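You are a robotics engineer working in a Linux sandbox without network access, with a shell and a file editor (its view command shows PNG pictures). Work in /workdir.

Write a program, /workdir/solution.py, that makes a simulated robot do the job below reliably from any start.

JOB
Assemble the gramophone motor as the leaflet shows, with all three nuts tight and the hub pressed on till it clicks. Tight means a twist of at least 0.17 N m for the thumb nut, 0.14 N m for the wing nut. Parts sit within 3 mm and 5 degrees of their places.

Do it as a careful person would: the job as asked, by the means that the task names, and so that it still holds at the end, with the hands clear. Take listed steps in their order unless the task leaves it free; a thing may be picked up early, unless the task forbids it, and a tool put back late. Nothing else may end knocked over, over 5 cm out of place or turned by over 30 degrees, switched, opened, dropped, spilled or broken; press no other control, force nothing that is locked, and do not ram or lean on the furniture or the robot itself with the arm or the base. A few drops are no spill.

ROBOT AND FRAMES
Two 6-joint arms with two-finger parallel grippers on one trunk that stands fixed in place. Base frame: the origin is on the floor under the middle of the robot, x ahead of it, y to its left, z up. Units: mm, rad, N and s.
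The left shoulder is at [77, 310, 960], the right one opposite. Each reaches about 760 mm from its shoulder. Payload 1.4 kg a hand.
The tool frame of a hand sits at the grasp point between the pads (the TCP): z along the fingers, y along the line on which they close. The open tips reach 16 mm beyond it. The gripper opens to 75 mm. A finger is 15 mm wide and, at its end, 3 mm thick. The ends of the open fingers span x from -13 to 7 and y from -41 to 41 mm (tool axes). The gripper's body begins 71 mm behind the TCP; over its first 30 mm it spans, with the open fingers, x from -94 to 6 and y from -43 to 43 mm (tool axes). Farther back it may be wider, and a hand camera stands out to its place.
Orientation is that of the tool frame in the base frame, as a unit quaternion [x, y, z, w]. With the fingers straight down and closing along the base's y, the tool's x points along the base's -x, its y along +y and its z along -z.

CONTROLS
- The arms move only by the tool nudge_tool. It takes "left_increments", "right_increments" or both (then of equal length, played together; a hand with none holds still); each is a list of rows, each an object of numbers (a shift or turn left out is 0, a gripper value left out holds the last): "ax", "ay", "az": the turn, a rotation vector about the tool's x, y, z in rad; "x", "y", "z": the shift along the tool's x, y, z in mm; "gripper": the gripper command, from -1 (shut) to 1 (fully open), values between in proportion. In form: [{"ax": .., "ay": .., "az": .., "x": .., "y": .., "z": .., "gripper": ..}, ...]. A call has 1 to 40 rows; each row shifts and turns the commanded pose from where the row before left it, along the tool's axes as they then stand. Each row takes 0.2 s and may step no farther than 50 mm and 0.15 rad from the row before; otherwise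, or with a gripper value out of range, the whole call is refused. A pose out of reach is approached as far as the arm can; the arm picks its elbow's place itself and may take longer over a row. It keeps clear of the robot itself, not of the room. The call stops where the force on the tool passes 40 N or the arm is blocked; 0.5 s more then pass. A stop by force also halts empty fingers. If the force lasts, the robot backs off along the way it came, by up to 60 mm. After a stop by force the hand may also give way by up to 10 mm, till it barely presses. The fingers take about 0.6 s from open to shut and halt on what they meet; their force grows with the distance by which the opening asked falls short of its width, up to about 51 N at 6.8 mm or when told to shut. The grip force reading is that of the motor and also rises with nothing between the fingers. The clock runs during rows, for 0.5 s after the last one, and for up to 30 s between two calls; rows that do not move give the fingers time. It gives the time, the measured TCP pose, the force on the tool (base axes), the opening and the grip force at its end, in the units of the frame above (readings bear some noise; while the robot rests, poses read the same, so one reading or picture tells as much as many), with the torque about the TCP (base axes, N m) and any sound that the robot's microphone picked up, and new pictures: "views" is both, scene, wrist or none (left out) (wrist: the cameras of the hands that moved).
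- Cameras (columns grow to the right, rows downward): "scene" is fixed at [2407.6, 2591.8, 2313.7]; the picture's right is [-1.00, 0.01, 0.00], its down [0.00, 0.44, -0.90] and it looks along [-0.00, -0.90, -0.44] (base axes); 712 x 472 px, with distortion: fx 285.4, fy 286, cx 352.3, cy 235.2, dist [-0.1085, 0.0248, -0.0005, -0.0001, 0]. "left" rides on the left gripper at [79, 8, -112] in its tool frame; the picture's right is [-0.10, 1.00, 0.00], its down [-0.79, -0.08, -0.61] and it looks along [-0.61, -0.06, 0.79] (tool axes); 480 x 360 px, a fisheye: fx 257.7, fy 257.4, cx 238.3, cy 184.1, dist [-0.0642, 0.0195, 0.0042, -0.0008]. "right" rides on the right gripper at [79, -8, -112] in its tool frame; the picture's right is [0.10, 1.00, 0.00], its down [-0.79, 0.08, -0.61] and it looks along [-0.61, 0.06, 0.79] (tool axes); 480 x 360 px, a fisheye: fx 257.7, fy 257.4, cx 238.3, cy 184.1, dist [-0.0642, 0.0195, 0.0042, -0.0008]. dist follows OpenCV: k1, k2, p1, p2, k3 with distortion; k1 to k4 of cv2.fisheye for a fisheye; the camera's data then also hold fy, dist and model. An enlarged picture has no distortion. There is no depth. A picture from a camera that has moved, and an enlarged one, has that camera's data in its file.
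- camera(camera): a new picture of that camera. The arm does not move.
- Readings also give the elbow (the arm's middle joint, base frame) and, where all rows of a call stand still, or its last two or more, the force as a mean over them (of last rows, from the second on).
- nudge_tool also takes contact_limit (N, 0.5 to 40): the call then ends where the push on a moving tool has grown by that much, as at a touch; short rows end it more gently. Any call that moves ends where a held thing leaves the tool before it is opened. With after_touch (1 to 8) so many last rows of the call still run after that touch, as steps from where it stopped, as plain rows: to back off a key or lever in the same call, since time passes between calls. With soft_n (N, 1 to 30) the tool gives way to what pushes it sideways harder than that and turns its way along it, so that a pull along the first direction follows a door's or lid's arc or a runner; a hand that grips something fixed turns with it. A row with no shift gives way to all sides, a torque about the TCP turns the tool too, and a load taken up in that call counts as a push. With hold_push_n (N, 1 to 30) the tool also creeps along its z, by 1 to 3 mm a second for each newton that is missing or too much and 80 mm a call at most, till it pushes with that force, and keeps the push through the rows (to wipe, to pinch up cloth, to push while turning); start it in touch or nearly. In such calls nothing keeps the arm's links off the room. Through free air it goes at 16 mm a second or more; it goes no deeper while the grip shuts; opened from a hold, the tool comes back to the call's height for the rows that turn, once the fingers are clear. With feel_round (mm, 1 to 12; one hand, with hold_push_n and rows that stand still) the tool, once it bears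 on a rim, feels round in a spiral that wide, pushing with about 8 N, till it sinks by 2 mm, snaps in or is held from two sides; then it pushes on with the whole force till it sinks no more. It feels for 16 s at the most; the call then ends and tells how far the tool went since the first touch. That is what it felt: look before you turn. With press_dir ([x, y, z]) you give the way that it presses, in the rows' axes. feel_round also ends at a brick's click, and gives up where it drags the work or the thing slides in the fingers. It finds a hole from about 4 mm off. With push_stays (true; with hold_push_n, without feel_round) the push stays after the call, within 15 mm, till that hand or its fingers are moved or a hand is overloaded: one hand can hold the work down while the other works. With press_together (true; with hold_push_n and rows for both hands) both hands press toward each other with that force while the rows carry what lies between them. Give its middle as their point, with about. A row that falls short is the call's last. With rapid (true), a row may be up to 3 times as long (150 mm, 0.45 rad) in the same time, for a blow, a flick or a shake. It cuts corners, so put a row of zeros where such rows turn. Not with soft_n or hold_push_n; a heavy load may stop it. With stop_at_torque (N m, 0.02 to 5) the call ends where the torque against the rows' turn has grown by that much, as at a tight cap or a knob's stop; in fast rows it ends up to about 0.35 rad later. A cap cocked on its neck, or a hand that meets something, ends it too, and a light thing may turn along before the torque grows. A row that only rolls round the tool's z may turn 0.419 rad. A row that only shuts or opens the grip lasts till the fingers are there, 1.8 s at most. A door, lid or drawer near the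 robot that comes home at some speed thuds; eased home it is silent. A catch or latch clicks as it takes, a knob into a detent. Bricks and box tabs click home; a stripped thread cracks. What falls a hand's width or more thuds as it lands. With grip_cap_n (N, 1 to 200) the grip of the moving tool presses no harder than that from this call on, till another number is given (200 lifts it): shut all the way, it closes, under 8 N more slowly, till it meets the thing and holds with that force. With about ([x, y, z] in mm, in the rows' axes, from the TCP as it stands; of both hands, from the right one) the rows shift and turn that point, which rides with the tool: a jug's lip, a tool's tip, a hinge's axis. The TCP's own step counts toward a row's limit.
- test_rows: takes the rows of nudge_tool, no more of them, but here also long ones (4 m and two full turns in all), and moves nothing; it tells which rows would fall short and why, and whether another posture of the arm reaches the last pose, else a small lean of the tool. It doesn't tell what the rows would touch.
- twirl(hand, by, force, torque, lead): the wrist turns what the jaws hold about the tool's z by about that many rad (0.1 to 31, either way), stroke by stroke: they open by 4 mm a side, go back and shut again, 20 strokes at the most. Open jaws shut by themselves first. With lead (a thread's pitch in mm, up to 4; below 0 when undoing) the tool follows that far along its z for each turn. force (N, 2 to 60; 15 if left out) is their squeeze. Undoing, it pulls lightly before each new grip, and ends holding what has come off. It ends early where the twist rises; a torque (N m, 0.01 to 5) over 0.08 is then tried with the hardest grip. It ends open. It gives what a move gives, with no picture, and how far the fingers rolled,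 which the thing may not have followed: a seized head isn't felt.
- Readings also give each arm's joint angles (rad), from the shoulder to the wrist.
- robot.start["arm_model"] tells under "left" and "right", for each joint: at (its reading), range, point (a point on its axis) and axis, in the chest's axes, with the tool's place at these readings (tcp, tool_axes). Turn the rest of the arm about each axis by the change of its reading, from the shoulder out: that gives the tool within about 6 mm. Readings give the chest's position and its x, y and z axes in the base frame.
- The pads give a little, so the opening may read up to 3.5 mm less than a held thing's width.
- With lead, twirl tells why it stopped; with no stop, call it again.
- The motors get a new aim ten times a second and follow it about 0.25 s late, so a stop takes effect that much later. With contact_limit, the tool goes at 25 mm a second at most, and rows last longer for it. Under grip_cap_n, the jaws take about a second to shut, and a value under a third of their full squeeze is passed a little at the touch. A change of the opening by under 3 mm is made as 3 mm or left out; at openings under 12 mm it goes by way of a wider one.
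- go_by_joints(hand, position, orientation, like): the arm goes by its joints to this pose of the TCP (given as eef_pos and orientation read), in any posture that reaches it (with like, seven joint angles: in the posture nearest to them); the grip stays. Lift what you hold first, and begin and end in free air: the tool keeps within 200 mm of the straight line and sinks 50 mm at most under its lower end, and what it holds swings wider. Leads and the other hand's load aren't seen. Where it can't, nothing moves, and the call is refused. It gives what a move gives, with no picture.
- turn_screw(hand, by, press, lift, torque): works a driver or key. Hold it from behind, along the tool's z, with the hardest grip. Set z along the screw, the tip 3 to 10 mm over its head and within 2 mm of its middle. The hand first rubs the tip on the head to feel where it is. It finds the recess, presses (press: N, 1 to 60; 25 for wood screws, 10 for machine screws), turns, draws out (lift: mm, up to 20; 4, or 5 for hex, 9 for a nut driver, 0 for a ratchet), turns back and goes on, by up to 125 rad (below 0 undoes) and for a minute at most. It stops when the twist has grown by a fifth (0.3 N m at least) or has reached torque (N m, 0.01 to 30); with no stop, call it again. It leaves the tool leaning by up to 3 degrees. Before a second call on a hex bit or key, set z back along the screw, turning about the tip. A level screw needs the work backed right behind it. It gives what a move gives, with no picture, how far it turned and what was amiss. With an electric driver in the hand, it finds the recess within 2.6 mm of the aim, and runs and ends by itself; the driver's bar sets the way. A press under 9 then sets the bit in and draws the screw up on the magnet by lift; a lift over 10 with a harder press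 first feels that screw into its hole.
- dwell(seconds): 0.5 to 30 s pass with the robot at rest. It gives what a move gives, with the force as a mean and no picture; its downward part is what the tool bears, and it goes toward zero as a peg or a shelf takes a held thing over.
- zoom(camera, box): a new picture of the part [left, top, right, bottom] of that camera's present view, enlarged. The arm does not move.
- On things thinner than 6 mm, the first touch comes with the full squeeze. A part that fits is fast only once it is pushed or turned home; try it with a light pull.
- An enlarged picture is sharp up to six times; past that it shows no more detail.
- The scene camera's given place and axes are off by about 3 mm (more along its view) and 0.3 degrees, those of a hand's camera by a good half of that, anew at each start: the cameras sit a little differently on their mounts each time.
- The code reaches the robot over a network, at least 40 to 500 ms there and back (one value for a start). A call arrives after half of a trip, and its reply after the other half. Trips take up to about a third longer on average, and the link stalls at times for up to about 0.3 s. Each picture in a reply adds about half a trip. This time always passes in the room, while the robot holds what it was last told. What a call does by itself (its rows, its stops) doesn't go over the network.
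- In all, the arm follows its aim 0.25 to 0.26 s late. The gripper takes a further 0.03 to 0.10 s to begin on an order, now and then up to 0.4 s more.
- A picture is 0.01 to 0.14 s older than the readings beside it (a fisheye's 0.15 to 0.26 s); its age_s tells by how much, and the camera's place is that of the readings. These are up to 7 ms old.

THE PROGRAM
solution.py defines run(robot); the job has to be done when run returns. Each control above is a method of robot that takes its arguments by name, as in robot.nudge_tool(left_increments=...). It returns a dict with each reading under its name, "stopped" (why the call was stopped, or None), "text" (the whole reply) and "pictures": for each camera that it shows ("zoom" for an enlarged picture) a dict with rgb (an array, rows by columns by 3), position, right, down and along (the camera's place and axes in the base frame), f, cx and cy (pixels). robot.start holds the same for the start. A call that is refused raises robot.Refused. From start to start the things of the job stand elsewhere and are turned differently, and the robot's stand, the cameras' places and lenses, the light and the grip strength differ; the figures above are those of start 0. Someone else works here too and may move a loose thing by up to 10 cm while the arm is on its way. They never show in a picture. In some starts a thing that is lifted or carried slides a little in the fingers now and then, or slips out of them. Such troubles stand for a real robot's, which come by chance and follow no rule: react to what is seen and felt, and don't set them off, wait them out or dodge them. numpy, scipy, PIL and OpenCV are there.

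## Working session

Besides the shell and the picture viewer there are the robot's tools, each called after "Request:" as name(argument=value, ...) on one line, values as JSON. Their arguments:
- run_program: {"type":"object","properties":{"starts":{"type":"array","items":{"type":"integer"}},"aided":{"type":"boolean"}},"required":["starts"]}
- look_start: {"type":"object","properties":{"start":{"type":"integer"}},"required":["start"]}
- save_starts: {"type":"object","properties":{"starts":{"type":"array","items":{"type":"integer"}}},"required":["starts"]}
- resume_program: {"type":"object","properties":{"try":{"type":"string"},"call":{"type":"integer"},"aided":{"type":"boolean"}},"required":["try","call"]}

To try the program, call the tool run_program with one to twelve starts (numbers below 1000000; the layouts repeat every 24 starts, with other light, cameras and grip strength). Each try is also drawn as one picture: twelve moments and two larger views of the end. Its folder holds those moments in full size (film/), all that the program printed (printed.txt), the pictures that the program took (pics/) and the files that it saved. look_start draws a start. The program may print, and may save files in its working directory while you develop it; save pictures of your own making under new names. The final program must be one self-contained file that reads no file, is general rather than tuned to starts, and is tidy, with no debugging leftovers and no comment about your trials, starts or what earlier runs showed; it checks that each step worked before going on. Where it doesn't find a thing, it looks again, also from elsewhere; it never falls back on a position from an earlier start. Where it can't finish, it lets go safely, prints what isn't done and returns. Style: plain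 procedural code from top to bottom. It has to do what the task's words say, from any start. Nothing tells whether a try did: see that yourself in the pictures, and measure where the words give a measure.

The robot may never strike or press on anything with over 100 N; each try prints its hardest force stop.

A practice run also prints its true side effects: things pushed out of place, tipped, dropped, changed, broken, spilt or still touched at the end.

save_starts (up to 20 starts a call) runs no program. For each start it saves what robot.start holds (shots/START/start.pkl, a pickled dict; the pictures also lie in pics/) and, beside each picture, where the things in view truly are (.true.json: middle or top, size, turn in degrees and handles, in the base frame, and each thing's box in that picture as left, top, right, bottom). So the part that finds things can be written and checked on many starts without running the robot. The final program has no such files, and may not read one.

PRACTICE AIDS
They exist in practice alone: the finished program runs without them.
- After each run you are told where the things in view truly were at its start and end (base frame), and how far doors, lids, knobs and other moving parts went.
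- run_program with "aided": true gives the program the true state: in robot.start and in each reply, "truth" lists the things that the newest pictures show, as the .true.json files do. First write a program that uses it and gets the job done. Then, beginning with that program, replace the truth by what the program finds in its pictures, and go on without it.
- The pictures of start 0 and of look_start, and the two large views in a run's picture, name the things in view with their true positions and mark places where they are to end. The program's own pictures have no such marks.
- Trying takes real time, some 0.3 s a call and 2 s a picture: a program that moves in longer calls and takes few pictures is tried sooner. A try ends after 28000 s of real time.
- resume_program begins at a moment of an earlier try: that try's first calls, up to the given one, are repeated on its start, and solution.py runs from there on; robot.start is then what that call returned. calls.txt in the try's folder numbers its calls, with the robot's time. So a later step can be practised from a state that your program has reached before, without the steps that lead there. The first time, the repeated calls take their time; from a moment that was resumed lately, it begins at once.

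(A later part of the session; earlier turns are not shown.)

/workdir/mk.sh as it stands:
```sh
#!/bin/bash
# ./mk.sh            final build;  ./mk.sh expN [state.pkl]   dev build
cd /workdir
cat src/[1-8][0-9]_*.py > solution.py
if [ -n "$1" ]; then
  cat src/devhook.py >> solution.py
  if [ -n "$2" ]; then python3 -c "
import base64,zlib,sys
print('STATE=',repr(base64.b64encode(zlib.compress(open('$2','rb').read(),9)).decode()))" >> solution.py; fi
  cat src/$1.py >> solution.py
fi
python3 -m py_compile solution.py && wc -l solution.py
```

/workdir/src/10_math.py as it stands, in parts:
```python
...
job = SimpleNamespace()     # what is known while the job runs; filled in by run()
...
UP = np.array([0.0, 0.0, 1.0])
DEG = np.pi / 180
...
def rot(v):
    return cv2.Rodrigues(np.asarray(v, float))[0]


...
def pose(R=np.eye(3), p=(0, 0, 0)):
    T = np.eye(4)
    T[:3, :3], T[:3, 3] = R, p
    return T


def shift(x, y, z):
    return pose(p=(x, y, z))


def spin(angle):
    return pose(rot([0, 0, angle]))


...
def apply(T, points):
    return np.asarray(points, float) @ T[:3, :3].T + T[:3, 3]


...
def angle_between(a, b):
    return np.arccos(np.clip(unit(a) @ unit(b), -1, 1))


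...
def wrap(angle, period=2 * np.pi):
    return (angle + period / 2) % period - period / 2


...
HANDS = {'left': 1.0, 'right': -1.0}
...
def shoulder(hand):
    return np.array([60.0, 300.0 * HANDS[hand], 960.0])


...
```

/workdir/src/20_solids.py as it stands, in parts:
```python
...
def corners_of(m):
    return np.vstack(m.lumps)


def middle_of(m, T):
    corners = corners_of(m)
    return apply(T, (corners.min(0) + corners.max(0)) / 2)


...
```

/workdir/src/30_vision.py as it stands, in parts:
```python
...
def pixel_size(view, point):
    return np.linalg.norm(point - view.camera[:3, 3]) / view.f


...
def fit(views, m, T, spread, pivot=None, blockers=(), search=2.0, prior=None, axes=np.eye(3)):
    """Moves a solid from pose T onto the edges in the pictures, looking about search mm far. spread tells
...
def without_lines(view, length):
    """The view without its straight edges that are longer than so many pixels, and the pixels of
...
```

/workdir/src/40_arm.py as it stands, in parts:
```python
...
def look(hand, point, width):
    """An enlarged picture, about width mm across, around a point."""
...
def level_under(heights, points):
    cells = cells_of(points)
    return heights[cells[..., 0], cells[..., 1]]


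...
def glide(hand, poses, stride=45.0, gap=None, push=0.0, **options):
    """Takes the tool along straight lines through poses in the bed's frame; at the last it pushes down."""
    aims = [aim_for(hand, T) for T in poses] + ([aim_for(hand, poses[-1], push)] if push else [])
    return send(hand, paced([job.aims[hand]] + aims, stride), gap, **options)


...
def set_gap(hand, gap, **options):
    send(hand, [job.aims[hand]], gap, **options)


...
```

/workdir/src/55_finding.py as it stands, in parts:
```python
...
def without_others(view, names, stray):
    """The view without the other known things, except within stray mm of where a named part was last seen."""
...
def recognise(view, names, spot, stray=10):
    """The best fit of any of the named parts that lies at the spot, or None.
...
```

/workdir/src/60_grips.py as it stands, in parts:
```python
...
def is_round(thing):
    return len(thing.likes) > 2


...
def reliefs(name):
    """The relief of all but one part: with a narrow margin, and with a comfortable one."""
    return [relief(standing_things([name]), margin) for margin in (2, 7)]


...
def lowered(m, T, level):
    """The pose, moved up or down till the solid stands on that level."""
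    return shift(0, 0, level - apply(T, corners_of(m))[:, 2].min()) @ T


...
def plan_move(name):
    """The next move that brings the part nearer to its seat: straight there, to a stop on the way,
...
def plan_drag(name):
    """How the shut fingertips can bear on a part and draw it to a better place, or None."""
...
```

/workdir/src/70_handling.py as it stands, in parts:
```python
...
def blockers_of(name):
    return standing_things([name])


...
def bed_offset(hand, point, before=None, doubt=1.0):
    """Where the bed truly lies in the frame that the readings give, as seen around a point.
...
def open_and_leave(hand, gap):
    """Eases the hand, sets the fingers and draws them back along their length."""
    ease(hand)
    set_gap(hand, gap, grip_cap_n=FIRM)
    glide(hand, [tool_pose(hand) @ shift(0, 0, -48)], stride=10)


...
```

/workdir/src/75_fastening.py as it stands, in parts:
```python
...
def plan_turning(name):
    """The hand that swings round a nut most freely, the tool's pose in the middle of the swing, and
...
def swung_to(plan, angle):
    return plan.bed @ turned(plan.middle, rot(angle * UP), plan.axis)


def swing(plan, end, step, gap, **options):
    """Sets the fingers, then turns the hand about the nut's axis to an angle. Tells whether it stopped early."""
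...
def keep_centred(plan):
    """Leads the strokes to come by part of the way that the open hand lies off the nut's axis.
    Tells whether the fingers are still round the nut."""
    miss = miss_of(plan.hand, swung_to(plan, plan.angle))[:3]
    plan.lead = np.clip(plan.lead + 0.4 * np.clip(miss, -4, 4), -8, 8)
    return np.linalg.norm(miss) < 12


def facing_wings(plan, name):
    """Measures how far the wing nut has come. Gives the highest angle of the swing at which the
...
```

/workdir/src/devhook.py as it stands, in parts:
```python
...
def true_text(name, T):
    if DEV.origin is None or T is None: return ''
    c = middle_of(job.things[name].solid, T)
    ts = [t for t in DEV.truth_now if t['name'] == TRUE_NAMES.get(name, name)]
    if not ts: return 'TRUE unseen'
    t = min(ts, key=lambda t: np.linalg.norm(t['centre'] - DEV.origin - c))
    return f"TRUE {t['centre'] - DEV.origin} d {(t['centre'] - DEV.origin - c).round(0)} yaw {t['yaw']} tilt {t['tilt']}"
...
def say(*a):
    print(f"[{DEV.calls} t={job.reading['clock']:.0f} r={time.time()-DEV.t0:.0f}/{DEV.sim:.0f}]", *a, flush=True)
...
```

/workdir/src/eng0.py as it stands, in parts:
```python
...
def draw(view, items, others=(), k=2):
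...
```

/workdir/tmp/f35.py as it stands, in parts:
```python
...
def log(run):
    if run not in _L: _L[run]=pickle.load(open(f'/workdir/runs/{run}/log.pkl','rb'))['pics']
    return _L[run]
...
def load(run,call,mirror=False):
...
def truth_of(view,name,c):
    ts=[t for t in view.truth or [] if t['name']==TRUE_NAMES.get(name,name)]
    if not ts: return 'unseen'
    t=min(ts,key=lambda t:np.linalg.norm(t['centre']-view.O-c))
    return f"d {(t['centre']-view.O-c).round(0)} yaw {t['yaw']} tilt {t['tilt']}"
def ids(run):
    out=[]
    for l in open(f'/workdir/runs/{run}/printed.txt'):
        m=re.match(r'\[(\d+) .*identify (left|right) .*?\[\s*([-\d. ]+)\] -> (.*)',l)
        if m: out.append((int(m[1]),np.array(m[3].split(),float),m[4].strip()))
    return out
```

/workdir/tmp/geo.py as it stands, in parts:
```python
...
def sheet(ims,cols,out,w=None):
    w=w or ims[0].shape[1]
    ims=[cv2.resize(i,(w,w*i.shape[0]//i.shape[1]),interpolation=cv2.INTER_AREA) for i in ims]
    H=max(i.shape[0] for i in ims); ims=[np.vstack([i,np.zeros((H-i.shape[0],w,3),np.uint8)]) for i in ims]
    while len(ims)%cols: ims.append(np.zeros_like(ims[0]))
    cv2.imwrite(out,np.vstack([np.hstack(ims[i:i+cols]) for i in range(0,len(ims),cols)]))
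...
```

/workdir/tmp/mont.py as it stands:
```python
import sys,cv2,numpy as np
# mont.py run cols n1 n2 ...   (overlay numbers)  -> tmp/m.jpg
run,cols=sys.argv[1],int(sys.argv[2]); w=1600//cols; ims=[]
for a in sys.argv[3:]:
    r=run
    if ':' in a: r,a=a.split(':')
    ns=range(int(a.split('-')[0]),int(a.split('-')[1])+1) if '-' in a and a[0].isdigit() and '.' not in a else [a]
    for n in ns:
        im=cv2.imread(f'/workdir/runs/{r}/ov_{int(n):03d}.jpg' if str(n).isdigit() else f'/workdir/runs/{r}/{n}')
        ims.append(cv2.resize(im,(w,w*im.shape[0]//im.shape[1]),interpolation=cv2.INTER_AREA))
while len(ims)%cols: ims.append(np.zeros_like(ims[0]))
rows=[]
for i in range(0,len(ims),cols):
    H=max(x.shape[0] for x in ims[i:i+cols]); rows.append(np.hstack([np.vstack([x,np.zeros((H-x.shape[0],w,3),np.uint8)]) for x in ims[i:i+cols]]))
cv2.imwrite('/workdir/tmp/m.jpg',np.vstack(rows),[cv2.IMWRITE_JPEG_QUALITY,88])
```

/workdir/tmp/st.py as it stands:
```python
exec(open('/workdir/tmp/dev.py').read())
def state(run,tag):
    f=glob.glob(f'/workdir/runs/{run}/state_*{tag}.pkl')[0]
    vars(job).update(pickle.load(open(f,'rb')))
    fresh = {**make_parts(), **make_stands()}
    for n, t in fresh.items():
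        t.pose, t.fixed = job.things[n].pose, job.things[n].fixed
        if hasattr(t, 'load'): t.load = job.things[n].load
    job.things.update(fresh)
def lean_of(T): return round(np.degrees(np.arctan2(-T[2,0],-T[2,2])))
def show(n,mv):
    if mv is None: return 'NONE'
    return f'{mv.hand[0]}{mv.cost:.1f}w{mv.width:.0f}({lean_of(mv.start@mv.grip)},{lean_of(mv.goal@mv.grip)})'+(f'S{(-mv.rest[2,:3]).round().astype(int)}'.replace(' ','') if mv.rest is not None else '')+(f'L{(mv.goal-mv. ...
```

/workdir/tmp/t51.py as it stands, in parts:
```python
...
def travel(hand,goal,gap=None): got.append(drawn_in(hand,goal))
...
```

```bash
cd /workdir; grep -E "DROP|RESULT|PLAN|RAKE|drag plan|took|AFTER" runs/052_start169/printed.txt | sed -E 's/ t=[0-9]+ r=[0-9]+\/[0-9]+//; s/ +/ /g' | cut -c1-150
```

```text
[281] PLAN left thumb nut left cost 0.8 leans 10 10 from [-100.85 242.56 6.91] w23 to SEAT
[289] took left thumb nut True gap 22.8 grip force 54.8
[291] DROP left thumb nut [ 60.31 117.43 49.14]
[300] AFTER SLIP left thumb nut False
[300] PLAN left thumb nut left cost 1.7 leans 30 30 from [131.55 125.63 7.14] w23 to SEAT
[307] took left thumb nut True gap 21.3 grip force 54.4
[308] RESULT ok left thumb nut 17 calls
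[309] DROP left thumb nut [ 71.6 -32.92 61.29]
[317] AFTER SLIP left thumb nut False
[317] PLAN left thumb nut right cost 13.5 leans 50 -35 from [ 88.62 -62.29 7.37] w23 to [ -85.5 -223.5 11.8] head -93 tilt 90 
[325] took left thumb nut True gap 21.3 grip force 55.1
[333] PLAN left thumb nut left cost 5.1 leans 50 -40 from [ -85.5 -223.5 11.78] w23 to SEAT
[341] took left thumb nut True gap 22.4 grip force 55.0
[342] RESULT ok left thumb nut 33 calls
[343] DROP left thumb nut [30.91 8.41 85.09]
[358] AFTER SLIP left thumb nut False
[358] PLAN left thumb nut right cost 2.8 leans 25 25 from [71.3 4.07 6.69] w23 to SEAT
[367] took left thumb nut True gap 22.8 grip force 55.2
[368] RESULT ok left thumb nut 25 calls
[375] PLAN right thumb nut right cost 0.6 leans 5 5 from [-122.27 -163.06 6.77] w23 to SEAT
[382] took right thumb nut True gap 22.8 grip force 54.7
[384] DROP right thumb nut [-25.25 27.22 118.46]
[400] AFTER SLIP right thumb nut False
[400] PLAN right thumb nut left cost 13.0 leans -40 45 from [-44.09 34.9 22.81] w23 to [-99. 36. 11.8] head -93 tilt 90 
[408] took right thumb nut True gap 22.8 grip force 55.2
[416] PLAN right thumb nut right cost 4.4 leans 40 -50 from [-99. 36. 11.78] w23 to SEAT
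[424] took right thumb nut True gap 21.3 grip force 54.7
[425] RESULT ok right thumb nut 41 calls
[426] DROP right thumb nut [ 46.84 76.21 119. ]
[437] AFTER SLIP right thumb nut False
[437] PLAN right thumb nut left cost 5.5 leans 15 15 from [46.99 75.88 22.52] w23 to [-99. 36. 6.9] head -67 tilt 0 
[443] took right thumb nut True gap 22.8 grip force 54.3
[451] PLAN right thumb nut right cost 0.7 leans 10 10 from [-99. 36. 6.9] w23 to SEAT
[460] took right thumb nut True gap 22.8 grip force 55.0
[461] RESULT ok right thumb nut 35 calls
[462] DROP right thumb nut [ 57.53 -94.44 67.4 ]
[471] AFTER SLIP right thumb nut False
[471] PLAN right thumb nut right cost 13.0 leans 50 -35 from [ 93.57 -103.14 7.11] w23 to [ -84. -297. 11.8] head -93 tilt 90 
[478] took right thumb nut True gap 21.3 grip force 55.3
[486] PLAN right thumb nut right cost 4.9 leans -30 60 from [ -84. -297. 11.78] w23 to SEAT
[492] took right thumb nut True gap 21.3 grip force 54.7
[493] RESULT ok right thumb nut 31 calls
[500] PLAN pawl left cost 5.4 leans 0 0 from [-106.73 174.96 5.13] w11 to [-99. 36. 5.] head -90 tilt 0 
[508] took pawl True gap 9.4 grip force 55.1
[516] PLAN pawl right cost 2.5 leans 15 15 from [-99. 36. 5.] w11 to SEAT
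[524] took pawl True gap 9.4 grip force 55.1
[526] DROP pawl [ 40.18 -60.47 104.73]
[539] AFTER SLIP pawl False
[539] PLAN pawl right cost 19.0 leans 33 33 from [ -43.05 -115.54 19.9 ] w10 to [-99. 36. 4.5] head 53 tilt 90 
[546] took pawl False gap 74.5 grip force 0.0
[546] PLAN pawl right cost 8.9 leans 2 40 from [ 44.74 -116.23 21.76] w11 to [-99. 36. 5.] head 90 tilt 0 
[554] took pawl False gap 74.5 grip force 0.0
[554] PLAN pawl NONE [ 46.1 -108. 22.5] head 77 tilt 63 TRUE [ 19. -54. 21.] d [-27. 54. -2.] yaw -114.0 tilt 180
[556] PLAN pawl NONE [ 39.5 -88.4 20.2] head 84 tilt 90 TRUE [ 19. -54. 21.] d [-21. 34. 1.] yaw -114.0 tilt 180
[556] RAKE pawl [ 39.5 -88.4 20.2] head 84 tilt 90 TRUE [ 19. -54. 21.] d [-21. 34. 1.] yaw -114.0 tilt 180
[556] drag plan ('right', array([ 21.21, -21.21, 0. ]), np.float64(1.0978805818584767), array([ 0.19, 0.28, -0.94]), array([-0.96, 0.24, -0.12]))
[563] PLAN pawl right cost 10.6 leans 3 40 from [ 44.27 -113.89 27.64] w11 to [-99. 36. 5.] head 90 tilt 0 
[565] took pawl False gap 74.5 grip force 0.0
[565] PLAN pawl right cost 17.0 leans 11 -10 from [ 49.79 -87.09 23.23] w26 to [ -90. -162. 4.5] head 53 tilt 90 
[576] took pawl False gap 74.5 grip force 0.1
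[576] PLAN pawl left cost 37.0 leans 60 -33 from [ -42.21 -116.16 19.77] w10 to [-87. 297. 4.5] head 83 tilt 90 
[588] took pawl False gap 24.1 grip force 0.0
[588] PLAN pawl left cost 37.6 leans 60 -33 from [ -35.99 -109.6 28.17] w10 to [-87. 297. 4.5] head 83 tilt 90 
[598] took pawl False gap 24.1 grip force 0.0
[598] PLAN pawl left cost 38.2 leans 55 -33 from [ -28.51 -108.97 26.85] w10 to [-87. 297. 4.5] head 83 tilt 90 
[600] took pawl False gap 30.1 grip force 0.1
[600] PLAN pawl right cost 19.3 leans 45 -25 from [ -29.31 -110.69 35.67] w26 to [ -90. -162. 4.5] head 23 tilt 90 
[603] took pawl False gap 46.5 grip force 0.1
[603] PLAN pawl right cost 13.0 leans -14 -15 from [ -4.01 -122.28 32.05] w7 to [-99. 36. 5.] head 120 tilt 0 
[605] took pawl False gap 26.6 grip force 0.1
[605] PLAN pawl NONE [ 7.4 -126.3 4.5] head -178 tilt 96 TRUE [ 19. -54. 21.] d [12. 72. 16.] yaw -114.0 tilt 180
[630] PLAN pawl right cost 19.9 leans 33 33 from [ -43.43 -114.58 20.18] w10 to [-99. 36. 4.5] head 53 tilt 90 
[641] took pawl False gap 74.9 grip force 0.0
[641] PLAN pawl right cost 20.9 leans 33 33 from [ -42.34 -116.22 20.27] w10 to [-99. 36. 4.5] head 53 tilt 90 
[652] took pawl False gap 24.1 grip force 0.1
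[652] PLAN pawl right cost 25.5 leans 38 38 from [ -39.11 -116.38 20.13] w10 to [-99. 36. 4.5] head 53 tilt 90 
[654] took pawl False gap 30.1 grip force 0.1
[654] PLAN pawl right cost 31.1 leans -4 -2 from [ 23.97 -112.68 38. ] w10 to [-99. 36. 4.5] head 113 tilt 90 
[656] took pawl False gap 74.5 grip force 0.0
[656] PLAN pawl right cost 40.7 leans 9 45 from [ 40.5 -87.17 24.45] w26 to [-99. 36. 5.] head -14 tilt 180 
[669] took pawl False gap 74.5 grip force 0.1
[669] PLAN pawl right cost 23.0 leans 34 33 from [ -43.66 -115. 20.08] w10 to [-99. 36. 4.5] head 53 tilt 90 
[679] took pawl False gap 24.1 grip force 0.1
[679] PLAN pawl right cost 27.3 leans 38 38 from [ -40.84 -116.54 20.3 ] w10 to [-99. 36. 4.5] head 53 tilt 90 
[690] took pawl False gap 74.9 grip force 0.0
[690] PLAN pawl right cost 28.5 leans 39 38 from [ -41.33 -116.44 20.44] w10 to [-99. 36. 4.5] head 53 tilt 90 
[701] took pawl False gap 24.1 grip force 0.1
[701] PLAN pawl right cost 29.3 leans 38 38 from [ -37.61 -116.71 20.78] w10 to [-99. 36. 4.5] head 53 tilt 90 
[703] took pawl False gap 30.1 grip force 0.1
[703] PLAN pawl right cost 36.9 leans 61 43 from [ -26.7 -113.33 22.64] w10 to [-99. 36. 4.5] head 53 tilt 90 
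[705] took pawl False gap 30.1 grip force 0.1
[705] PLAN pawl right cost 37.3 leans 58 38 from [ -20.63 -114.91 28.9 ] w10 to [-99. 36. 4.5] head 53 tilt 90 
[707] took pawl False gap 30.1 grip force 0.1
[707] PLAN pawl right cost 23.0 leans 7 7 from [ 39.87 -101.06 20.35] w10 to [ -90. -162. 4.5] head 143 tilt 90 
[719] took pawl False gap 74.9 grip force 0.1
[719] PLAN pawl right cost 24.2 leans 15 15 from [ 105.09 -176.3 12.45] w11 to [-99. 36. 5.] head 46 tilt 180 
[721] took pawl False gap 30.4 grip force 0.0
[721] PLAN pawl right cost 7.0 leans 22 22 from [ 111.41 -193.8 12.1 ] w26 to SLIDE [ 10.61 -10.61]
[723] took pawl False gap 46.5 grip force 0.1
[723] PLAN pawl right cost 12.0 leans 15 15 from [ 113.27 -177.99 13.11] w26 to SLIDE [10.61 10.61]
[725] took pawl False gap 46.5 grip force 0.1
[725] PLAN pawl right cost 2.4 leans 15 15 from [ 114.49 -183.91 12.28] w26 to SLIDE [-10.61 10.61]
[727] took pawl False gap 46.5 grip force 0.1
[727] PLAN pawl right cost 9.9 leans 14 14 from [ 109.01 -181.58 13.23] w26 to SLIDE [-30. 0.]
[729] took pawl False gap 46.5 grip force 0.1
[729] PLAN pawl right cost 4.3 leans 35 35 from [ 121.64 -187.84 12.77] w26 to SLIDE [10.61 10.61]
[731] took pawl False gap 46.5 grip force 0.0
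[731] RESULT FAIL pawl the pawl could not be brought to its place
[731] PLAN ratchet left cost 1.6 leans 15 15 from [ 93.82 212.49 3.82] w38 to SEAT
[739] took ratchet True gap 35.3 grip force 55.2
[741] DROP ratchet [ 11. 20.31 103.89]
[837] RESULT FAIL ratchet dev cap on search
[837] PLAN wing nut right cost 12.9 leans 8 7 from [-152.66 -40.61 -3.41] w12 to [ -90. -162. 7.9] head -103 tilt 90 
[843] took wing nut True gap 11.2 grip force 55.1
[851] PLAN wing nut right cost 5.2 leans 40 -50 from [ -90. -162. 7.95] w42 to SEAT
[858] took wing nut True gap 40.6 grip force 54.8
[860] DROP wing nut [ 92.68 57.92 140.09]
[868] AFTER SLIP wing nut False
[868] PLAN wing nut left cost 2.4 leans 24 25 from [94.13 56.96 10.73] w42 to SEAT
[875] took wing nut True gap 40.6 grip force 55.1
[876] RESULT ok wing nut 16 calls
[877] DROP wing nut [ 9.73 -57.11 98.82]
[886] AFTER SLIP wing nut False
[886] PLAN wing nut right cost 1.9 leans 20 20 from [ 13.07 -59.59 96.64] w42 to SEAT
[892] took wing nut True gap 40.6 grip force 54.8
[893] RESULT ok wing nut 16 calls
[894] DROP wing nut [ 60.97 -98.72 69.31]
[903] AFTER SLIP wing nut False
[903] PLAN wing nut right cost 12.1 leans 17 15 from [ 98.46 -83.51 8.51] w42 to [-99. 36. 7.9] head 13 tilt 90 
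[910] took wing nut True gap 40.6 grip force 54.7
[918] PLAN wing nut left cost 5.3 leans 40 -50 from [-99. 36. 7.95] w42 to SEAT
[926] took wing nut True gap 40.6 grip force 54.4
[927] RESULT ok wing nut 33 calls
[934] PLAN hub left cost 2.9 leans 40 40 from [151.39 41.3 16.16] w48 to SEAT
[941] took hub True gap 46.9 grip force 55.1
[943] DROP hub [77.34 30.18 78.48]
[951] AFTER SLIP hub False
[951] PLAN hub right cost 2.4 leans 22 30 from [68.43 32.87 17.8 ] w48 to SEAT
[958] took hub True gap 46.9 grip force 55.0
[959] RESULT ok hub 16 calls
[1016] AFTER SLIP hub False
[1016] PLAN hub NONE [186.9 35.5 3.3] head -126 tilt 153 TRUE [184. 36. 3.] d [-3. 1. -0.] yaw -50.0 tilt 153
[1018] PLAN hub NONE [183.3 39.2 6. ] head -126 tilt 154 TRUE [184. 36. 3.] d [ 1. -3. -3.] yaw -50.0 tilt 153
[1018] RAKE hub [183.3 39.2 6. ] head -126 tilt 154 TRUE [184. 36. 3.] d [ 1. -3. -3.] yaw -50.0 tilt 153
[1018] drag plan None
[1018] RESULT FAIL hub the hub lies where no grip reaches it
```

```bash
cd /workdir; tmp/g 052_start169 741 760 "identify|FIND" 210
```

```text
[745] FIND ratchet [11.04 20.8 105.9 ]
[748] ov155 id right -> False (ratchet merit 0.03 score 0.23 [69.7 58.8 5.2] head 2 tilt 0 d [-58. -35. 87.] yaw -20.0 tilt 16)
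[750] ov156 id right -> False (ratchet merit -1.05 score 0.24 [47. 51.7 34.3] head -13 tilt 83 d [-35. -28. 58.] yaw -20.0 tilt 16)
[752] ov157 id right -> False 
[754] ov158 id right -> False 
[756] ov159 id right -> True (ratchet merit 0.34 score 0.39 [30. 18.8 71.5] head -88 tilt 89 d [-18. 5. 21.] yaw -20.0 tilt 16)
[758] ov160 id right -> False 
```

```bash
cd /workdir; python3 tmp/mont.py 052_start169 3 155-160; cat tmp/f35.py
```

```text
exec(open('/workdir/tmp/dev.py').read())
import re
TRUE_NAMES = {'barrel': 'spring barrel', 'spindle': 'turntable spindle', 'brake': 'speed brake', 'left pillar': 'pillar', 'right pillar': 'pillar', 'bridge': 'motor bridge',
              'left thumb nut': 'thumb nut', 'right thumb nut': 'thumb nut', 'ratchet': 'ratchet wheel', 'hub': 'turntable hub'}
_L={}
def log(run):
    if run not in _L: _L[run]=pickle.load(open(f'/workdir/runs/{run}/log.pkl','rb'))['pics']
    return _L[run]
def origin(run):
    for p in log(run):
        for t in p['truth'] or []:
            if t['name']=='motor bed': return np.array([t['centre'][0],t['centre'][1],752.])
def base_things():
    parts, stands = make_parts(), make_stands()
    job.parts, job.stands, job.things = list(parts), list(stands), {**parts, **stands}
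    for name, m in (('bed', make_bed()), ('board', make_board()), ('unexplored', make_unexplored())):
        job.things[name] = SimpleNamespace(solid=m, pose=np.eye(4), fixed=name == 'bed')
    job.unex=job.things['unexplored']
base_things()
def load(run,call,mirror=False):
    i,p=[(i,p) for i,p in enumerate(log(run)) if p['call']==call][0]
    fn=sorted([x for x in glob.glob(f'/workdir/runs/{run}/pics/*.png') if '/000_' not in x],key=lambda x:int(x.split('/')[-1].split('_')[0]))[i]
    job.things['unexplored']=job.unex
    for n in list(job.things):
        if n in p['poses']: job.things[n].pose,job.things[n].fixed=p['poses'][n]
        else: del job.things[n]
    if p['wide']:
        import json
        raw=cv2.imread(fn)[:,:,::-1]
        j=json.load(open(fn[:-3]+'json'))
        job.lenses={p['hand']:j}
        f, centre = 330.0, (560.0, 300.0)
        u, v = np.meshgrid(np.arange(1120.0), np.arange(520.0))
        source = fisheye_pixels(p['hand'], np.dstack([u - centre[0], v - centre[1], np.full(u.shape, f)]))
        rgb = cv2.remap(np.ascontiguousarray(raw), source.astype(np.float32), None, cv2.INTER_CUBIC, borderMode=cv2.BORDER_REPLICATE)
    else: rgb=np.ascontiguousarray(cv2.imread(fn)[:,:,::-1])
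    view=make_view(rgb,p['f'],p['centre'],p['camera']); view.tool=p['tool']; view.hand=p['hand']
    view.blockers=[(make_hand(p['gap']),view.tool)]
    if p['wide']:
        fm=source-(239.5,179.5); view.keep*=(abs(fm)<(238,178)).all(2)&(np.linalg.norm(fm,axis=2)<262)
    view.truth=p['truth']; view.O=origin(run)
    return view
def truth_of(view,name,c):
    ts=[t for t in view.truth or [] if t['name']==TRUE_NAMES.get(name,name)]
    if not ts: return 'unseen'
    t=min(ts,key=lambda t:np.linalg.norm(t['centre']-view.O-c))
    return f"d {(t['centre']-view.O-c).round(0)} yaw {t['yaw']} tilt {t['tilt']}"
def ids(run):
    out=[]
    for l in open(f'/workdir/runs/{run}/printed.txt'):
        m=re.match(r'\[(\d+) .*identify (left|right) .*?\[\s*([-\d. ]+)\] -> (.*)',l)
        if m: out.append((int(m[1]),np.array(m[3].split(),float),m[4].strip()))
    return out
```

View /workdir/tmp/m.jpg

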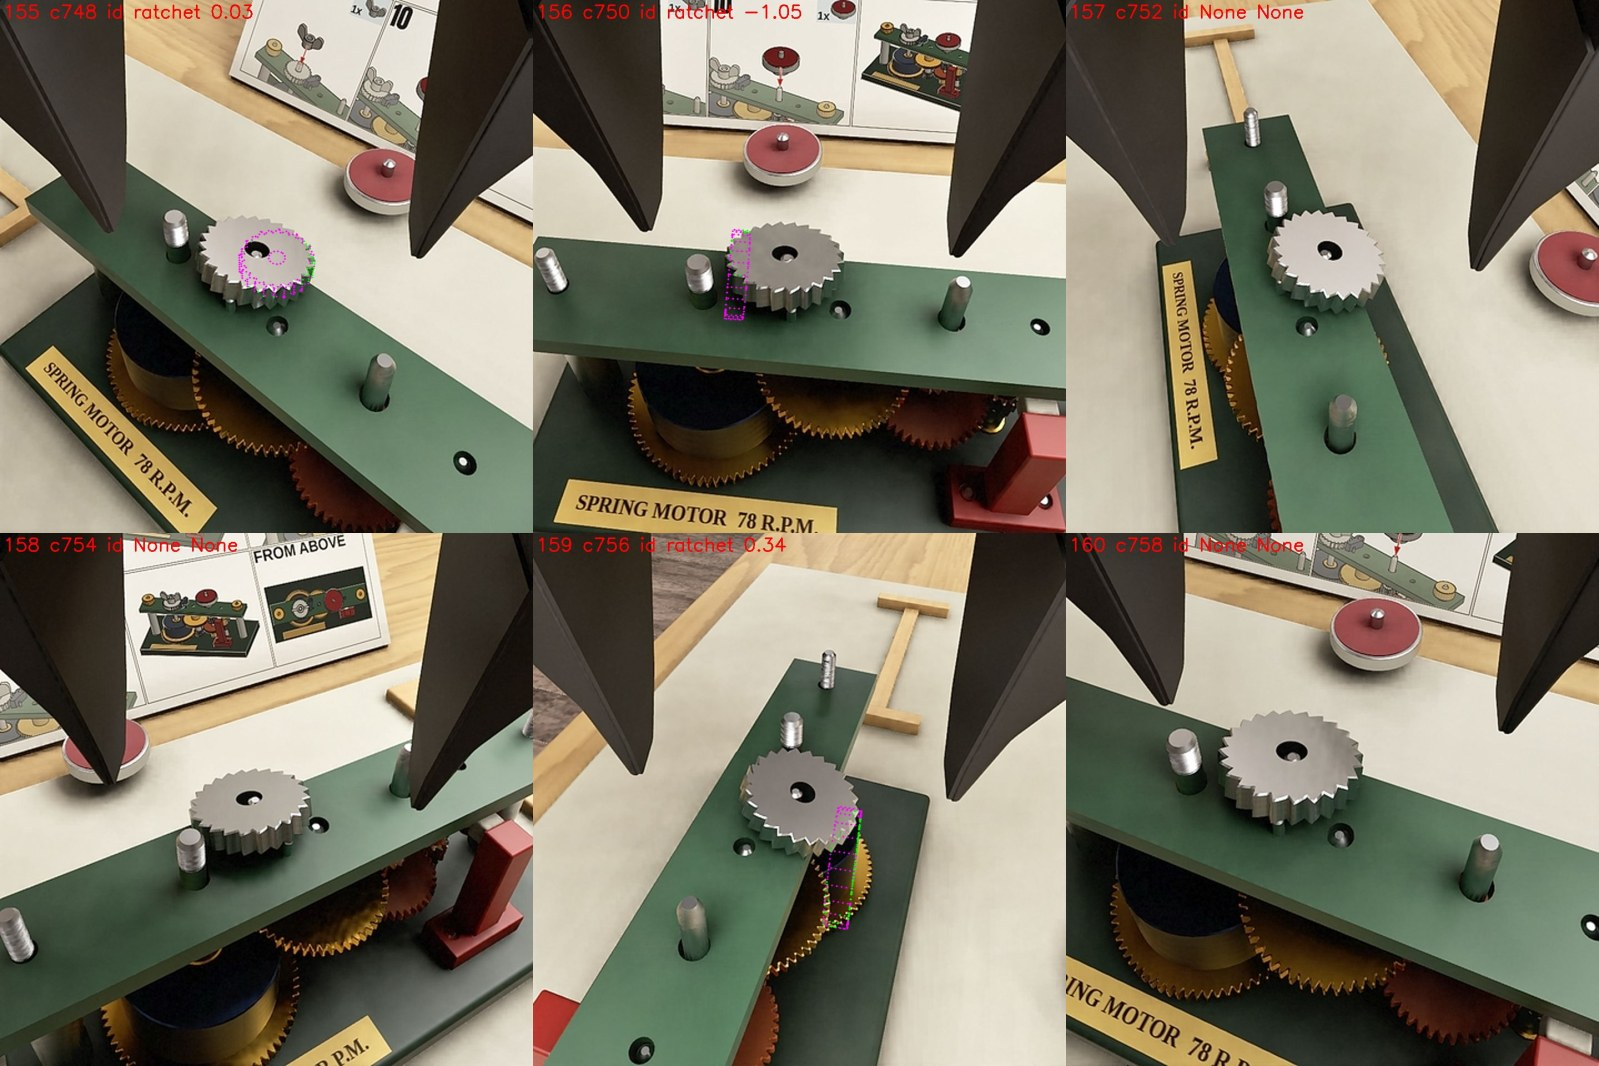

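```bash
cd /workdir; cat > tmp/t52.py <<'E'
exec(open('/workdir/tmp/f35.py').read())
run='052_start169'
old=is_occupied
for call,spot,txt in ids(run):
    if 748<=call<=758:
        v=load(run,call); is_occupied=lambda *a: False
        r=recognise(v,['ratchet'],spot,30)
        print(call, r and (round(r.merit,2),r.middle,truth_of(v,'ratchet',r.middle),old(r.middle,['ratchet'])))
E
OMP_NUM_THREADS=1 python3 tmp/t52.py; tmp/g 052_start169 526 556 "identify|FIND" 170
```

```text
748 (np.float64(0.01), array([112.82,  55.67,  30.83]), 'd [-101.  -32.   61.] yaw -20.0 tilt 16', False)
750 (np.float64(0.28), array([12.86, 24.61, 92.77]), 'd [-1. -1. -1.] yaw -20.0 tilt 16', True)
752 (np.float64(0.14), array([33.79, 76.68, 24.87]), 'd [-22. -53.  67.] yaw -20.0 tilt 16', False)
754 (np.float64(0.24), array([15.71, 19.32, 94.52]), 'd [-4.  5. -3.] yaw -20.0 tilt 16', False)
756 (np.float64(0.34), array([ 8.45, 17.4 , 94.31]), 'd [ 4.  7. -2.] yaw -20.0 tilt 16', False)
758 (np.float64(0.42), array([62.45,  2.37, 16.83]), 'd [-50.  22.  75.] yaw -20.0 tilt 16', False)
[530] FIND pawl [33. -58.58 109.47]
[535] ov58 id right -> True (pawl merit 0.20 score 0.20 [-56.7 -104.8 6.7] head -85 tilt 0 d [76. 51. 14.] yaw -114.0 tilt 180)
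[536] ov59 id right -> False (pawl merit -0.12 score 0.17 [2.8 -149.2 13. ] head 4 tilt 0 d [16. 95. 8.] yaw -114.0 tilt 180)
[537] ov60 id right -> False (pawl merit 0.05 score 0.16 [47.3 -141.9 4.6] head 1 tilt 84 d [-28. 88. 16.] yaw -114.0 tilt 180)
[539] ov61 id right -> True (pawl merit 0.68 score 0.79 [-43. -115.5 18.4] head -1 tilt 91 d [62. 62. 3.] yaw -114.0 tilt 180)
[541] ov62 id right -> False (pawl merit -1.33 score 0.24 [37.4 -133.1 6. ] head -3 tilt 93 d [-18. 79. 15.] yaw -114.0 tilt 180)
[541] FIND pawl [-43.05 -115.54 19.9 ]
[546] ov65 id right -> True (pawl merit 0.49 score 0.73 [44.7 -116.2 19.8] head -10 tilt 58 d [-26. 62. 1.] yaw -114.0 tilt 180)
[548] ov66 id right -> True (pawl merit 0.19 score 0.71 [38.5 -98.4 27.9] head -2 tilt 68 d [-20. 44. -7.] yaw -114.0 tilt 180)
[548] FIND pawl [44.74 -116.23 21.76]
[553] ov69 id right -> True (pawl merit 0.16 score 0.32 [-53. -107.3 17.8] head 100 tilt 99 d [72. 53. 3.] yaw -114.0 tilt 180)
[554] ov70 id right -> True (pawl merit 0.56 score 0.80 [46.1 -108. 22.5] head 77 tilt 63 d [-27. 54. -2.] yaw -114.0 tilt 180)
[556] ov71 id right -> True (pawl merit 0.64 score 0.66 [39.5 -88.4 20.2] head 84 tilt 90 d [-21. 34. 1.] yaw -114.0 tilt 180)
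```

```bash
cd /workdir; cat > tmp/t52.py <<'E'
exec(open('/workdir/tmp/f35.py').read())
run='052_start169'; n='ratchet'; m=job.things[n].solid; ims=[]
_rested=rested
def rested(view,name,T,floors):
    rs=_rested(view,name,T,floors)
    for r in rs: print('     ',middle_of(m,r.pose).round(0),f'tilt {angle_between(r.pose[:3,2],UP)/DEG:.0f} score {r.score:.2f} merit {r.merit:.2f}')
    return rs
for call,spot,txt in ids(run):
    if call in (748,752,758):
        v=load(run,call); T=pose(rot([0,16*DEG,0])); T=pose(p=np.array([12,23,92])-middle_of(m,T))@T
        r=fit([v],m,T,(3,3,3,.1,.1,.3),blockers=blockers_of(n)); print(call,'true fit',round(r.score,2),middle_of(m,r.pose),'spot',spot)
        v2,px=without_lines(without_others(v,[n],30),max(42,job.things[n].longest+12)/pixel_size(v,spot))
        print('   masked',round(fit([v2],m,r.pose,(3,3,3,.1,.1,.3),blockers=blockers_of(n)).score,2))
        v3=SimpleNamespace(**{**vars(v2),'rgb':(v.rgb*(0.4+0.6*v2.keep[...,None])).astype(np.uint8)})
        ims.append(draw(v3,[(m,r.pose)],blockers=blockers_of(n)))
        recognise(v,[n],spot,30)
sheet(ims,3,'/workdir/tmp/m.jpg',530)
E
OMP_NUM_THREADS=1 python3 tmp/t52.py
```

```text
748 true fit 0.04 [14.59 22.68 92.86] spot [ 11.04  20.8  105.  ]
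   masked 0.05
      [113.  56.  31.] tilt 135 score 0.23 merit 0.15
752 true fit 0.15 [10.17 23.52 91.07] spot [ 11.04  20.8  105.  ]
   masked 0.17
      [ 45. 113. -24.] tilt 4 score 0.21 merit -1.62
      [ 45. 112. -23.] tilt 0 score 0.21 merit -1.57
      [34. 77. 25.] tilt 16 score 0.19 merit 0.14
      [ 45. 112. -23.] tilt 0 score 0.18 merit -1.60
      [ 45. 116. -24.] tilt 160 score 0.20 merit -1.65
      [ 44. 115. -26.] tilt 180 score 0.17 merit -1.64
758 true fit 0.07 [10.74 21.02 95.08] spot [29.99 18.81 71.47]
   masked 0.07
      [67. 37. 19.] tilt 89 score 0.34 merit -0.25
      [59. 35. 29.] tilt 90 score 0.35 merit -0.65
      [62.  2. 17.] tilt 56 score 0.67 merit 0.45
      [64.  4. 17.] tilt 126 score 0.43 merit 0.23
      [64. 52. 17.] tilt 56 score 0.35 merit 0.27
      [44. 26. 28.] tilt 32 score 0.29 merit -0.23
```

View /workdir/tmp/m.jpg

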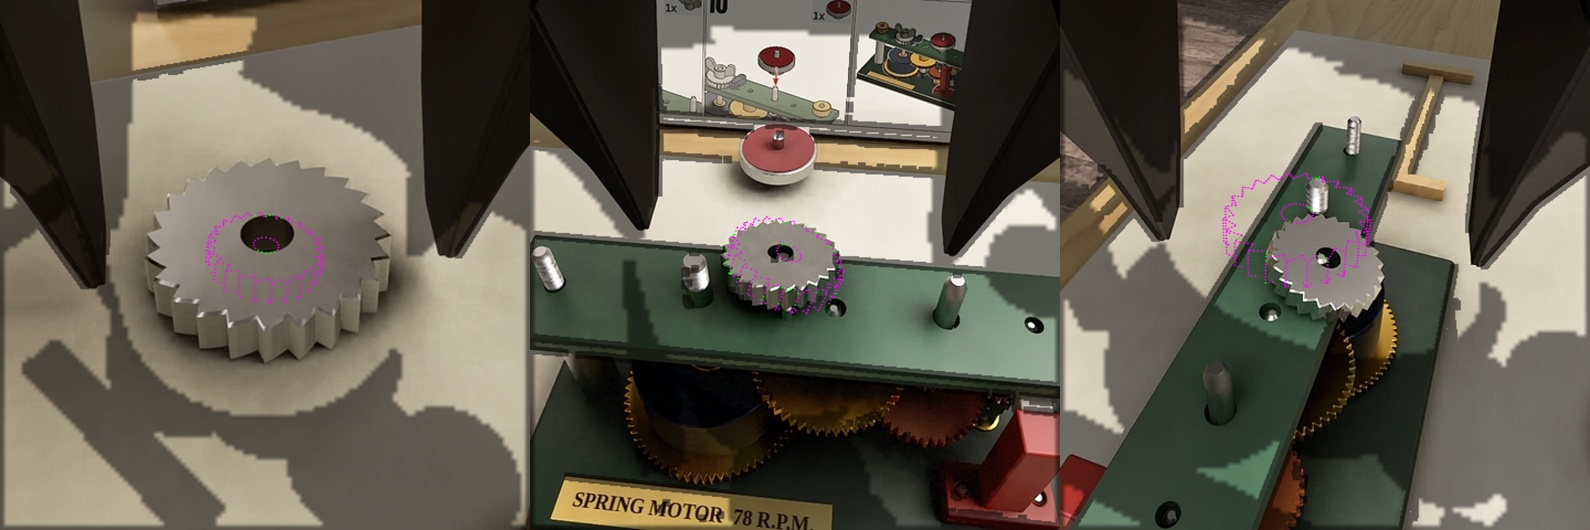

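```bash
cd /workdir; python3 - <<'E'
s=open('/workdir/tmp/f35.py').read()
s=s.replace("split('_')[0]))[i]","split('_')[0]))[i-len(log(run))]")
open('/workdir/tmp/f35.py','w').write(s)
E
OMP_NUM_THREADS=1 python3 tmp/t52.py
```

```text
748 true fit 0.46 [10.89 24.68 93.13] spot [ 11.04  20.8  105.  ]
   masked 0.42
      [11. 25. 93.] tilt 15 score 0.43 merit 0.38
      [11. 25. 92.] tilt 0 score 0.17 merit 0.17
      [57. 50. 24.] tilt 19 score 0.25 merit -0.12
      [70. 59.  5.] tilt 0 score 0.23 merit 0.23
      [70. 59.  5.] tilt 174 score 0.24 merit 0.15
      [70. 59.  4.] tilt 180 score 0.23 merit 0.20
752 true fit 0.49 [11.59 23.68 93.02] spot [ 11.04  20.8  105.  ]
   masked 0.43
      [12. 24. 93.] tilt 15 score 0.44 merit 0.39
      [12. 23. 94.] tilt 0 score 0.20 merit 0.20
758 true fit 0.48 [10.16 24.93 92.25] spot [29.99 18.81 71.47]
   masked 0.42
```

```bash
cd /workdir; for r in $(ls runs | cut -d_ -f1 | sort -u | tail -24); do n=$(ls -d runs/${r}_* | wc -l); s=$(cat runs/${r}_*/printed.txt | grep -c "^Mishap"); ok=$(cat runs/${r}_*/printed.txt | grep -c "is assembled"); sk=$(grep -l "SKIPPED" runs/${r}_*/printed.txt | wc -l); echo -n "$r n=$n slips=$s ok=$ok skip=$sk; "; done; echo; cat runs/0{3[5-9],4*,5[01]}_*/printed.txt | grep "^Mishap" | sort | uniq -c | sort -rn; grep -h "^Stopped\|^SKIPPED" runs/0{4*,5[01]}_*/printed.txt | sort | uniq -c | cut -c1-150
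```

```text
029 n=1 slips=0 ok=0 skip=0; 030 n=2 slips=0 ok=0 skip=0; 031 n=2 slips=0 ok=0 skip=0; 032 n=1 slips=0 ok=0 skip=0; 033 n=1 slips=0 ok=0 skip=0; 034 n=4 slips=0 ok=0 skip=0; 035 n=8 slips=0 ok=0 skip=0; 036 n=1 slips=0 ok=0 skip=0; 037 n=12 slips=0 ok=9 skip=4; 038 n=12 slips=0 ok=12 skip=2; 039 n=12 slips=0 ok=11 skip=3; 040 n=12 slips=0 ok=12 skip=1; 041 n=1 slips=0 ok=0 skip=0; 042 n=1 slips=0 ok=0 skip=1; 043 n=1 slips=0 ok=0 skip=0; 044 n=1 slips=0 ok=0 skip=0; 045 n=1 slips=0 ok=0 skip=0; 046 n=1 slips=0 ok=0 skip=0; 047 n=1 slips=0 ok=0 skip=0; 048 n=12 slips=0 ok=10 skip=0; 049 n=4 slips=0 ok=0 skip=0; 050 n=12 slips=0 ok=12 skip=0; 051 n=12 slips=6 ok=11 skip=0; 052 n=1 slips=13 ok=1 skip=0; 
      3 Mishap: the ratchet slipped out
      1 Mishap: the second wheel slipped out
      1 Mishap: the right thumb nut slipped out
      1 Mishap: the left thumb nut slipped out
      2 SKIPPED pawl the pawl could not be brought to its place
      1 Stopped: Stuck('the ratchet lies where no grip reaches it')
      7 Stopped: dev stop
      1 Stopped: the bridge lies where no grip reaches it
      3 Stopped: the bridge was not found lying with its pins up
      1 Stopped: the right arm is held up on its way
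```

```bash
cd /workdir; for f in runs/0{35,37,38,39,40,48,50}_*/printed.txt; do grep -A1 "AFTER SLIP" $f | grep -v "^--" | sed -E 's/ t=[0-9]+ r=[0-9]+\/[0-9]+//; s/ +/ /g' | awk -v f=$(echo $f | cut -d/ -f2) '/AFTER SLIP/{printf "%s %s ", f, $0; next} {print}' | sed -E 's/AFTER SLIP //; s/\[[0-9]+\] //g; s/PLAN [a-z ]+ cost/cost/; s/leans -?[0-9]+ -?[0-9]+//; s/ w[0-9]+ to.*//' | cut -c1-110; done
```

```text
035_start26 second wheel False cost 6.6  from [ -12.22 -130.1 28.16] to [ -91.5 -159. 28.1] head -1 tilt 87 
035_start26 bridge False PLAN bridge NONE [124.1 157.9 66.4] head -66 tilt 90 TRUE [ 63. 177. 7.] d [-61. 19. 
035_start37 second wheel False cost 1.4  from [ 112.22 -184.55 28.08] to SEAT
035_start41 governor False PLAN governor NONE [ 88. -106.3 29.3] head -80 tilt 180 TRUE [ 89. -105. 29.] d [ 1
035_start47 right thumb nut False cost 0.6  from [ -85.47 -177.55 7.37] to SEAT
037_start55 right thumb nut False cost 12.7  from [ -89.94 -263.04 6.93] to [ -85.5 -229.5 11.8] head 117 tilt
038_start76 left pillar False cost 1.1  from [ 41.17 -141.1 31.1 ] to SEAT
038_start77 brake False PLAN brake NONE [ 7.7 -204.1 17.6] head -41 tilt 94 TRUE [ 10. -203. 16.] d [ 2. 1. -2
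038_start77 left thumb nut False cost 0.8  from [-96.57 222.87 6.79] to SEAT
038_start84 right pillar False cost 0.9  from [ 28.07 -266.87 40.63] to SEAT
039_start103 pawl False cost 22.2  from [-168.69 21.1 -6.97] to [-82.5 289.5 5. ] head -14 tilt 180 
039_start113 right thumb nut False cost 13.0  from [-71.71 -62.88 7.09] to [-85.5 294. 11.8] head -93 tilt 90 
039_start97 brake False cost 2.4  from [ 33.46 -320.21 38.37] to SEAT
040_start125 barrel False cost 1.6  from [103.61 198.45 16.65] to SEAT
040_start127 pawl False cost 21.0  from [-148.78 48.39 -7.46] to [-99. 31.5 5. ] head 120 tilt 0 
040_start97 left thumb nut False cost 0.8  from [-102.88 243.54 6.94] to SEAT
040_start97 wing nut False cost 13.1  from [-156.25 -47.66 -3.07] to [-99. 37.5 7.9] head -103 tilt 90 
048_start155 barrel False cost 0.8  from [-77.93 345.16 16.07]
048_start155 bridge False PLAN bridge NONE [ 5.7 257.1 24.5] head 1 tilt 157 TRUE [ 9. 266. 19.] d [ 3. 9. -6.
048_start161 left thumb nut False cost 2.9  from [-153.69 -30.58 0.52]
048_start166 pawl False cost 8.9  from [-154.25 -215.29 -7.29]
048_start166 pawl False cost 11.1  from [-157.46 -215.34 -7.6 ]
048_start167 pawl False cost 43.0  from [-139.68 28.26 3.31]
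050_start168 left thumb nut False cost 0.7  from [-80.23 233.51 7.09]
050_start175 pawl False cost 15.6  from [-160.94 41.73 -7.26]
050_start190 pawl False cost 3.2  from [-164.7 -243.03 -7.33]
```

```bash
cd /workdir; cat > tmp/t53.py <<'E'
exec(open('/workdir/tmp/st.py').read())
for run in ('050_start169','050_start170','050_start171','050_start185'):
    state(run,'survey'); L=job.things['leaflet']; c=apply(L.pose,corners_of(L.solid)); print(run,'leaflet',c.min(0).round(0),c.max(0).round(0),'shoulders',[apply(job.bases[h],shoulder(h)).round(0) for h in HANDS])
state('050_start170','pawl')
for n in ('ratchet','hub','wing nut'):
  th=job.things[n]; keep=th.pose
  for x in (183,200,230):
    row=[]
    for y in (-300,-200,-100,0,50,100,200,300):
        th.pose=T=lowered(th.solid,shift(x,y,0),-12)
        if level_under(reliefs(n)[0],apply(T,corners_of(th.solid))).max()>1: row.append('x'); continue
        mv=plan_move(n); s=show(n,mv)
        if not mv:
            p=plan_drag(n); s+=' drag '+(f'{p.hand[0]} {p.way[:2]}' if p else 'NONE')
        row.append(s)
    print(n,x,' | '.join(row),flush=True)
  th.pose=keep
E
OMP_NUM_THREADS=1 python3 tmp/t53.py
cat > src/exp28.py <<'E'
def yaw_of(name):
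    look(plan.hand, job.things[name].seat[:3,3], 80); return true_text(name, job.things[name].seat)
def fit_part(name):
    global plan
    thing=job.things[name]
    if not thing.thread: return
    plan=plan_turning(name); hand=plan.hand; wide=thing.grips[0].width+(9 if is_round(thing) else 14)
    need=0.17 if is_round(thing) else 0.14
    travel(hand, shift(0, 0, 35) @ plan.middle, gap=wide)
    plan.bed, plan.angle, plan.lead = bed_offset(hand, plan.axis), 0.0, np.zeros(3)
    thing.pose = plan.bed @ thing.pose
    glide(hand, [shift(0, 0, 20) @ swung_to(plan, 0), swung_to(plan, 0)], stride=8); keep_centred(plan)
    say('RESULT',name,'before',yaw_of(name))
    for way,tq in ((-1,need),(1,need),(1,need+0.05),(1,need+0.1),(1,need+0.15),(1,need+0.2),(1,need+0.3),(1,need)):
        start=0 if is_round(thing) else wrap(facing_wings(plan,name),np.pi)
        swing(plan,start,0.38,wide); keep_centred(plan); start=plan.angle
        set_gap(hand,0); t0=job.reading[hand+'_wrist_torque'][2]
        st=swing(plan,np.clip(start+way*0.4,-2,2),0.011,0,stop_at_torque=tq); t1=job.reading[hand+'_wrist_torque'][2]
        thing.pose = thing.pose @ spin(plan.angle - start)
        set_gap(hand,wide)
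        say('RESULT',name,'tighten' if way<0 else 'undo',round(tq,2),'stopped',st,f'hand turned {(plan.angle-start)/DEG:.0f} Tz {t0} {t1}',yaw_of(name))
    open_and_leave(hand,wide)
E
./mk.sh exp28 runs/050_start169/state_0605_hub.pkl
```

```text
050_start169 leaflet [ 193. -220.  -12.] [410. 211. 253.] shoulders [array([-411.,  333.,  209.]), array([-405., -265.,  208.])]
050_start170 leaflet [ 183. -250.  -12.] [400. 180. 253.] shoulders [array([-407.,  385.,  205.]), array([-417., -215.,  208.])]
050_start171 leaflet [ 186. -235.  -12.] [392. 190. 253.] shoulders [array([-413.,  336.,  210.]), array([-415., -264.,  211.])]
050_start185 leaflet [ 196. -235.  -12.] [404. 192. 253.] shoulders [array([-402.,  339.,  209.]), array([-412., -262.,  210.])]
ratchet 183 r3.0w38(35,35) | x | x | x | x | x | NONE drag l [ 0. 15.] | l2.8w38(30,30)
ratchet 200 r3.3w38(35,35) | x | x | x | x | x | l5.1w38(40,40) | l3.0w38(35,35)
ratchet 230 r5.3w38(45,45) | x | x | x | x | x | NONE drag l [-21.21  21.21] | l3.6w38(40,40)
hub 183 r2.1w48(35,35) | x | x | x | x | x | l3.6w48(40,40) | l2.3w48(35,35)
hub 200 r2.5w48(40,40) | x | x | x | x | x | l4.8w48(40,40) | l2.5w48(35,35)
hub 230 r4.9w48(45,45) | x | x | x | x | x | NONE drag l [-21.21  21.21] | l3.1w48(40,40)
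wing nut 183 r2.2w42(35,35) | r2.1w42(35,35) | r5.0w42(30,30) | x | x | x | NONE drag l [ 0. 15.] | l2.1w42(30,30)
wing nut 200 r2.5w42(40,40) | x | x | x | x | x | NONE drag l [-21.21  21.21] | l2.3w42(35,35)
wing nut 230 r4.0w42(45,45) | x | x | x | x | x | NONE drag l [-21.21  21.21] | l3.0w42(40,40)
2806 solution.py
```

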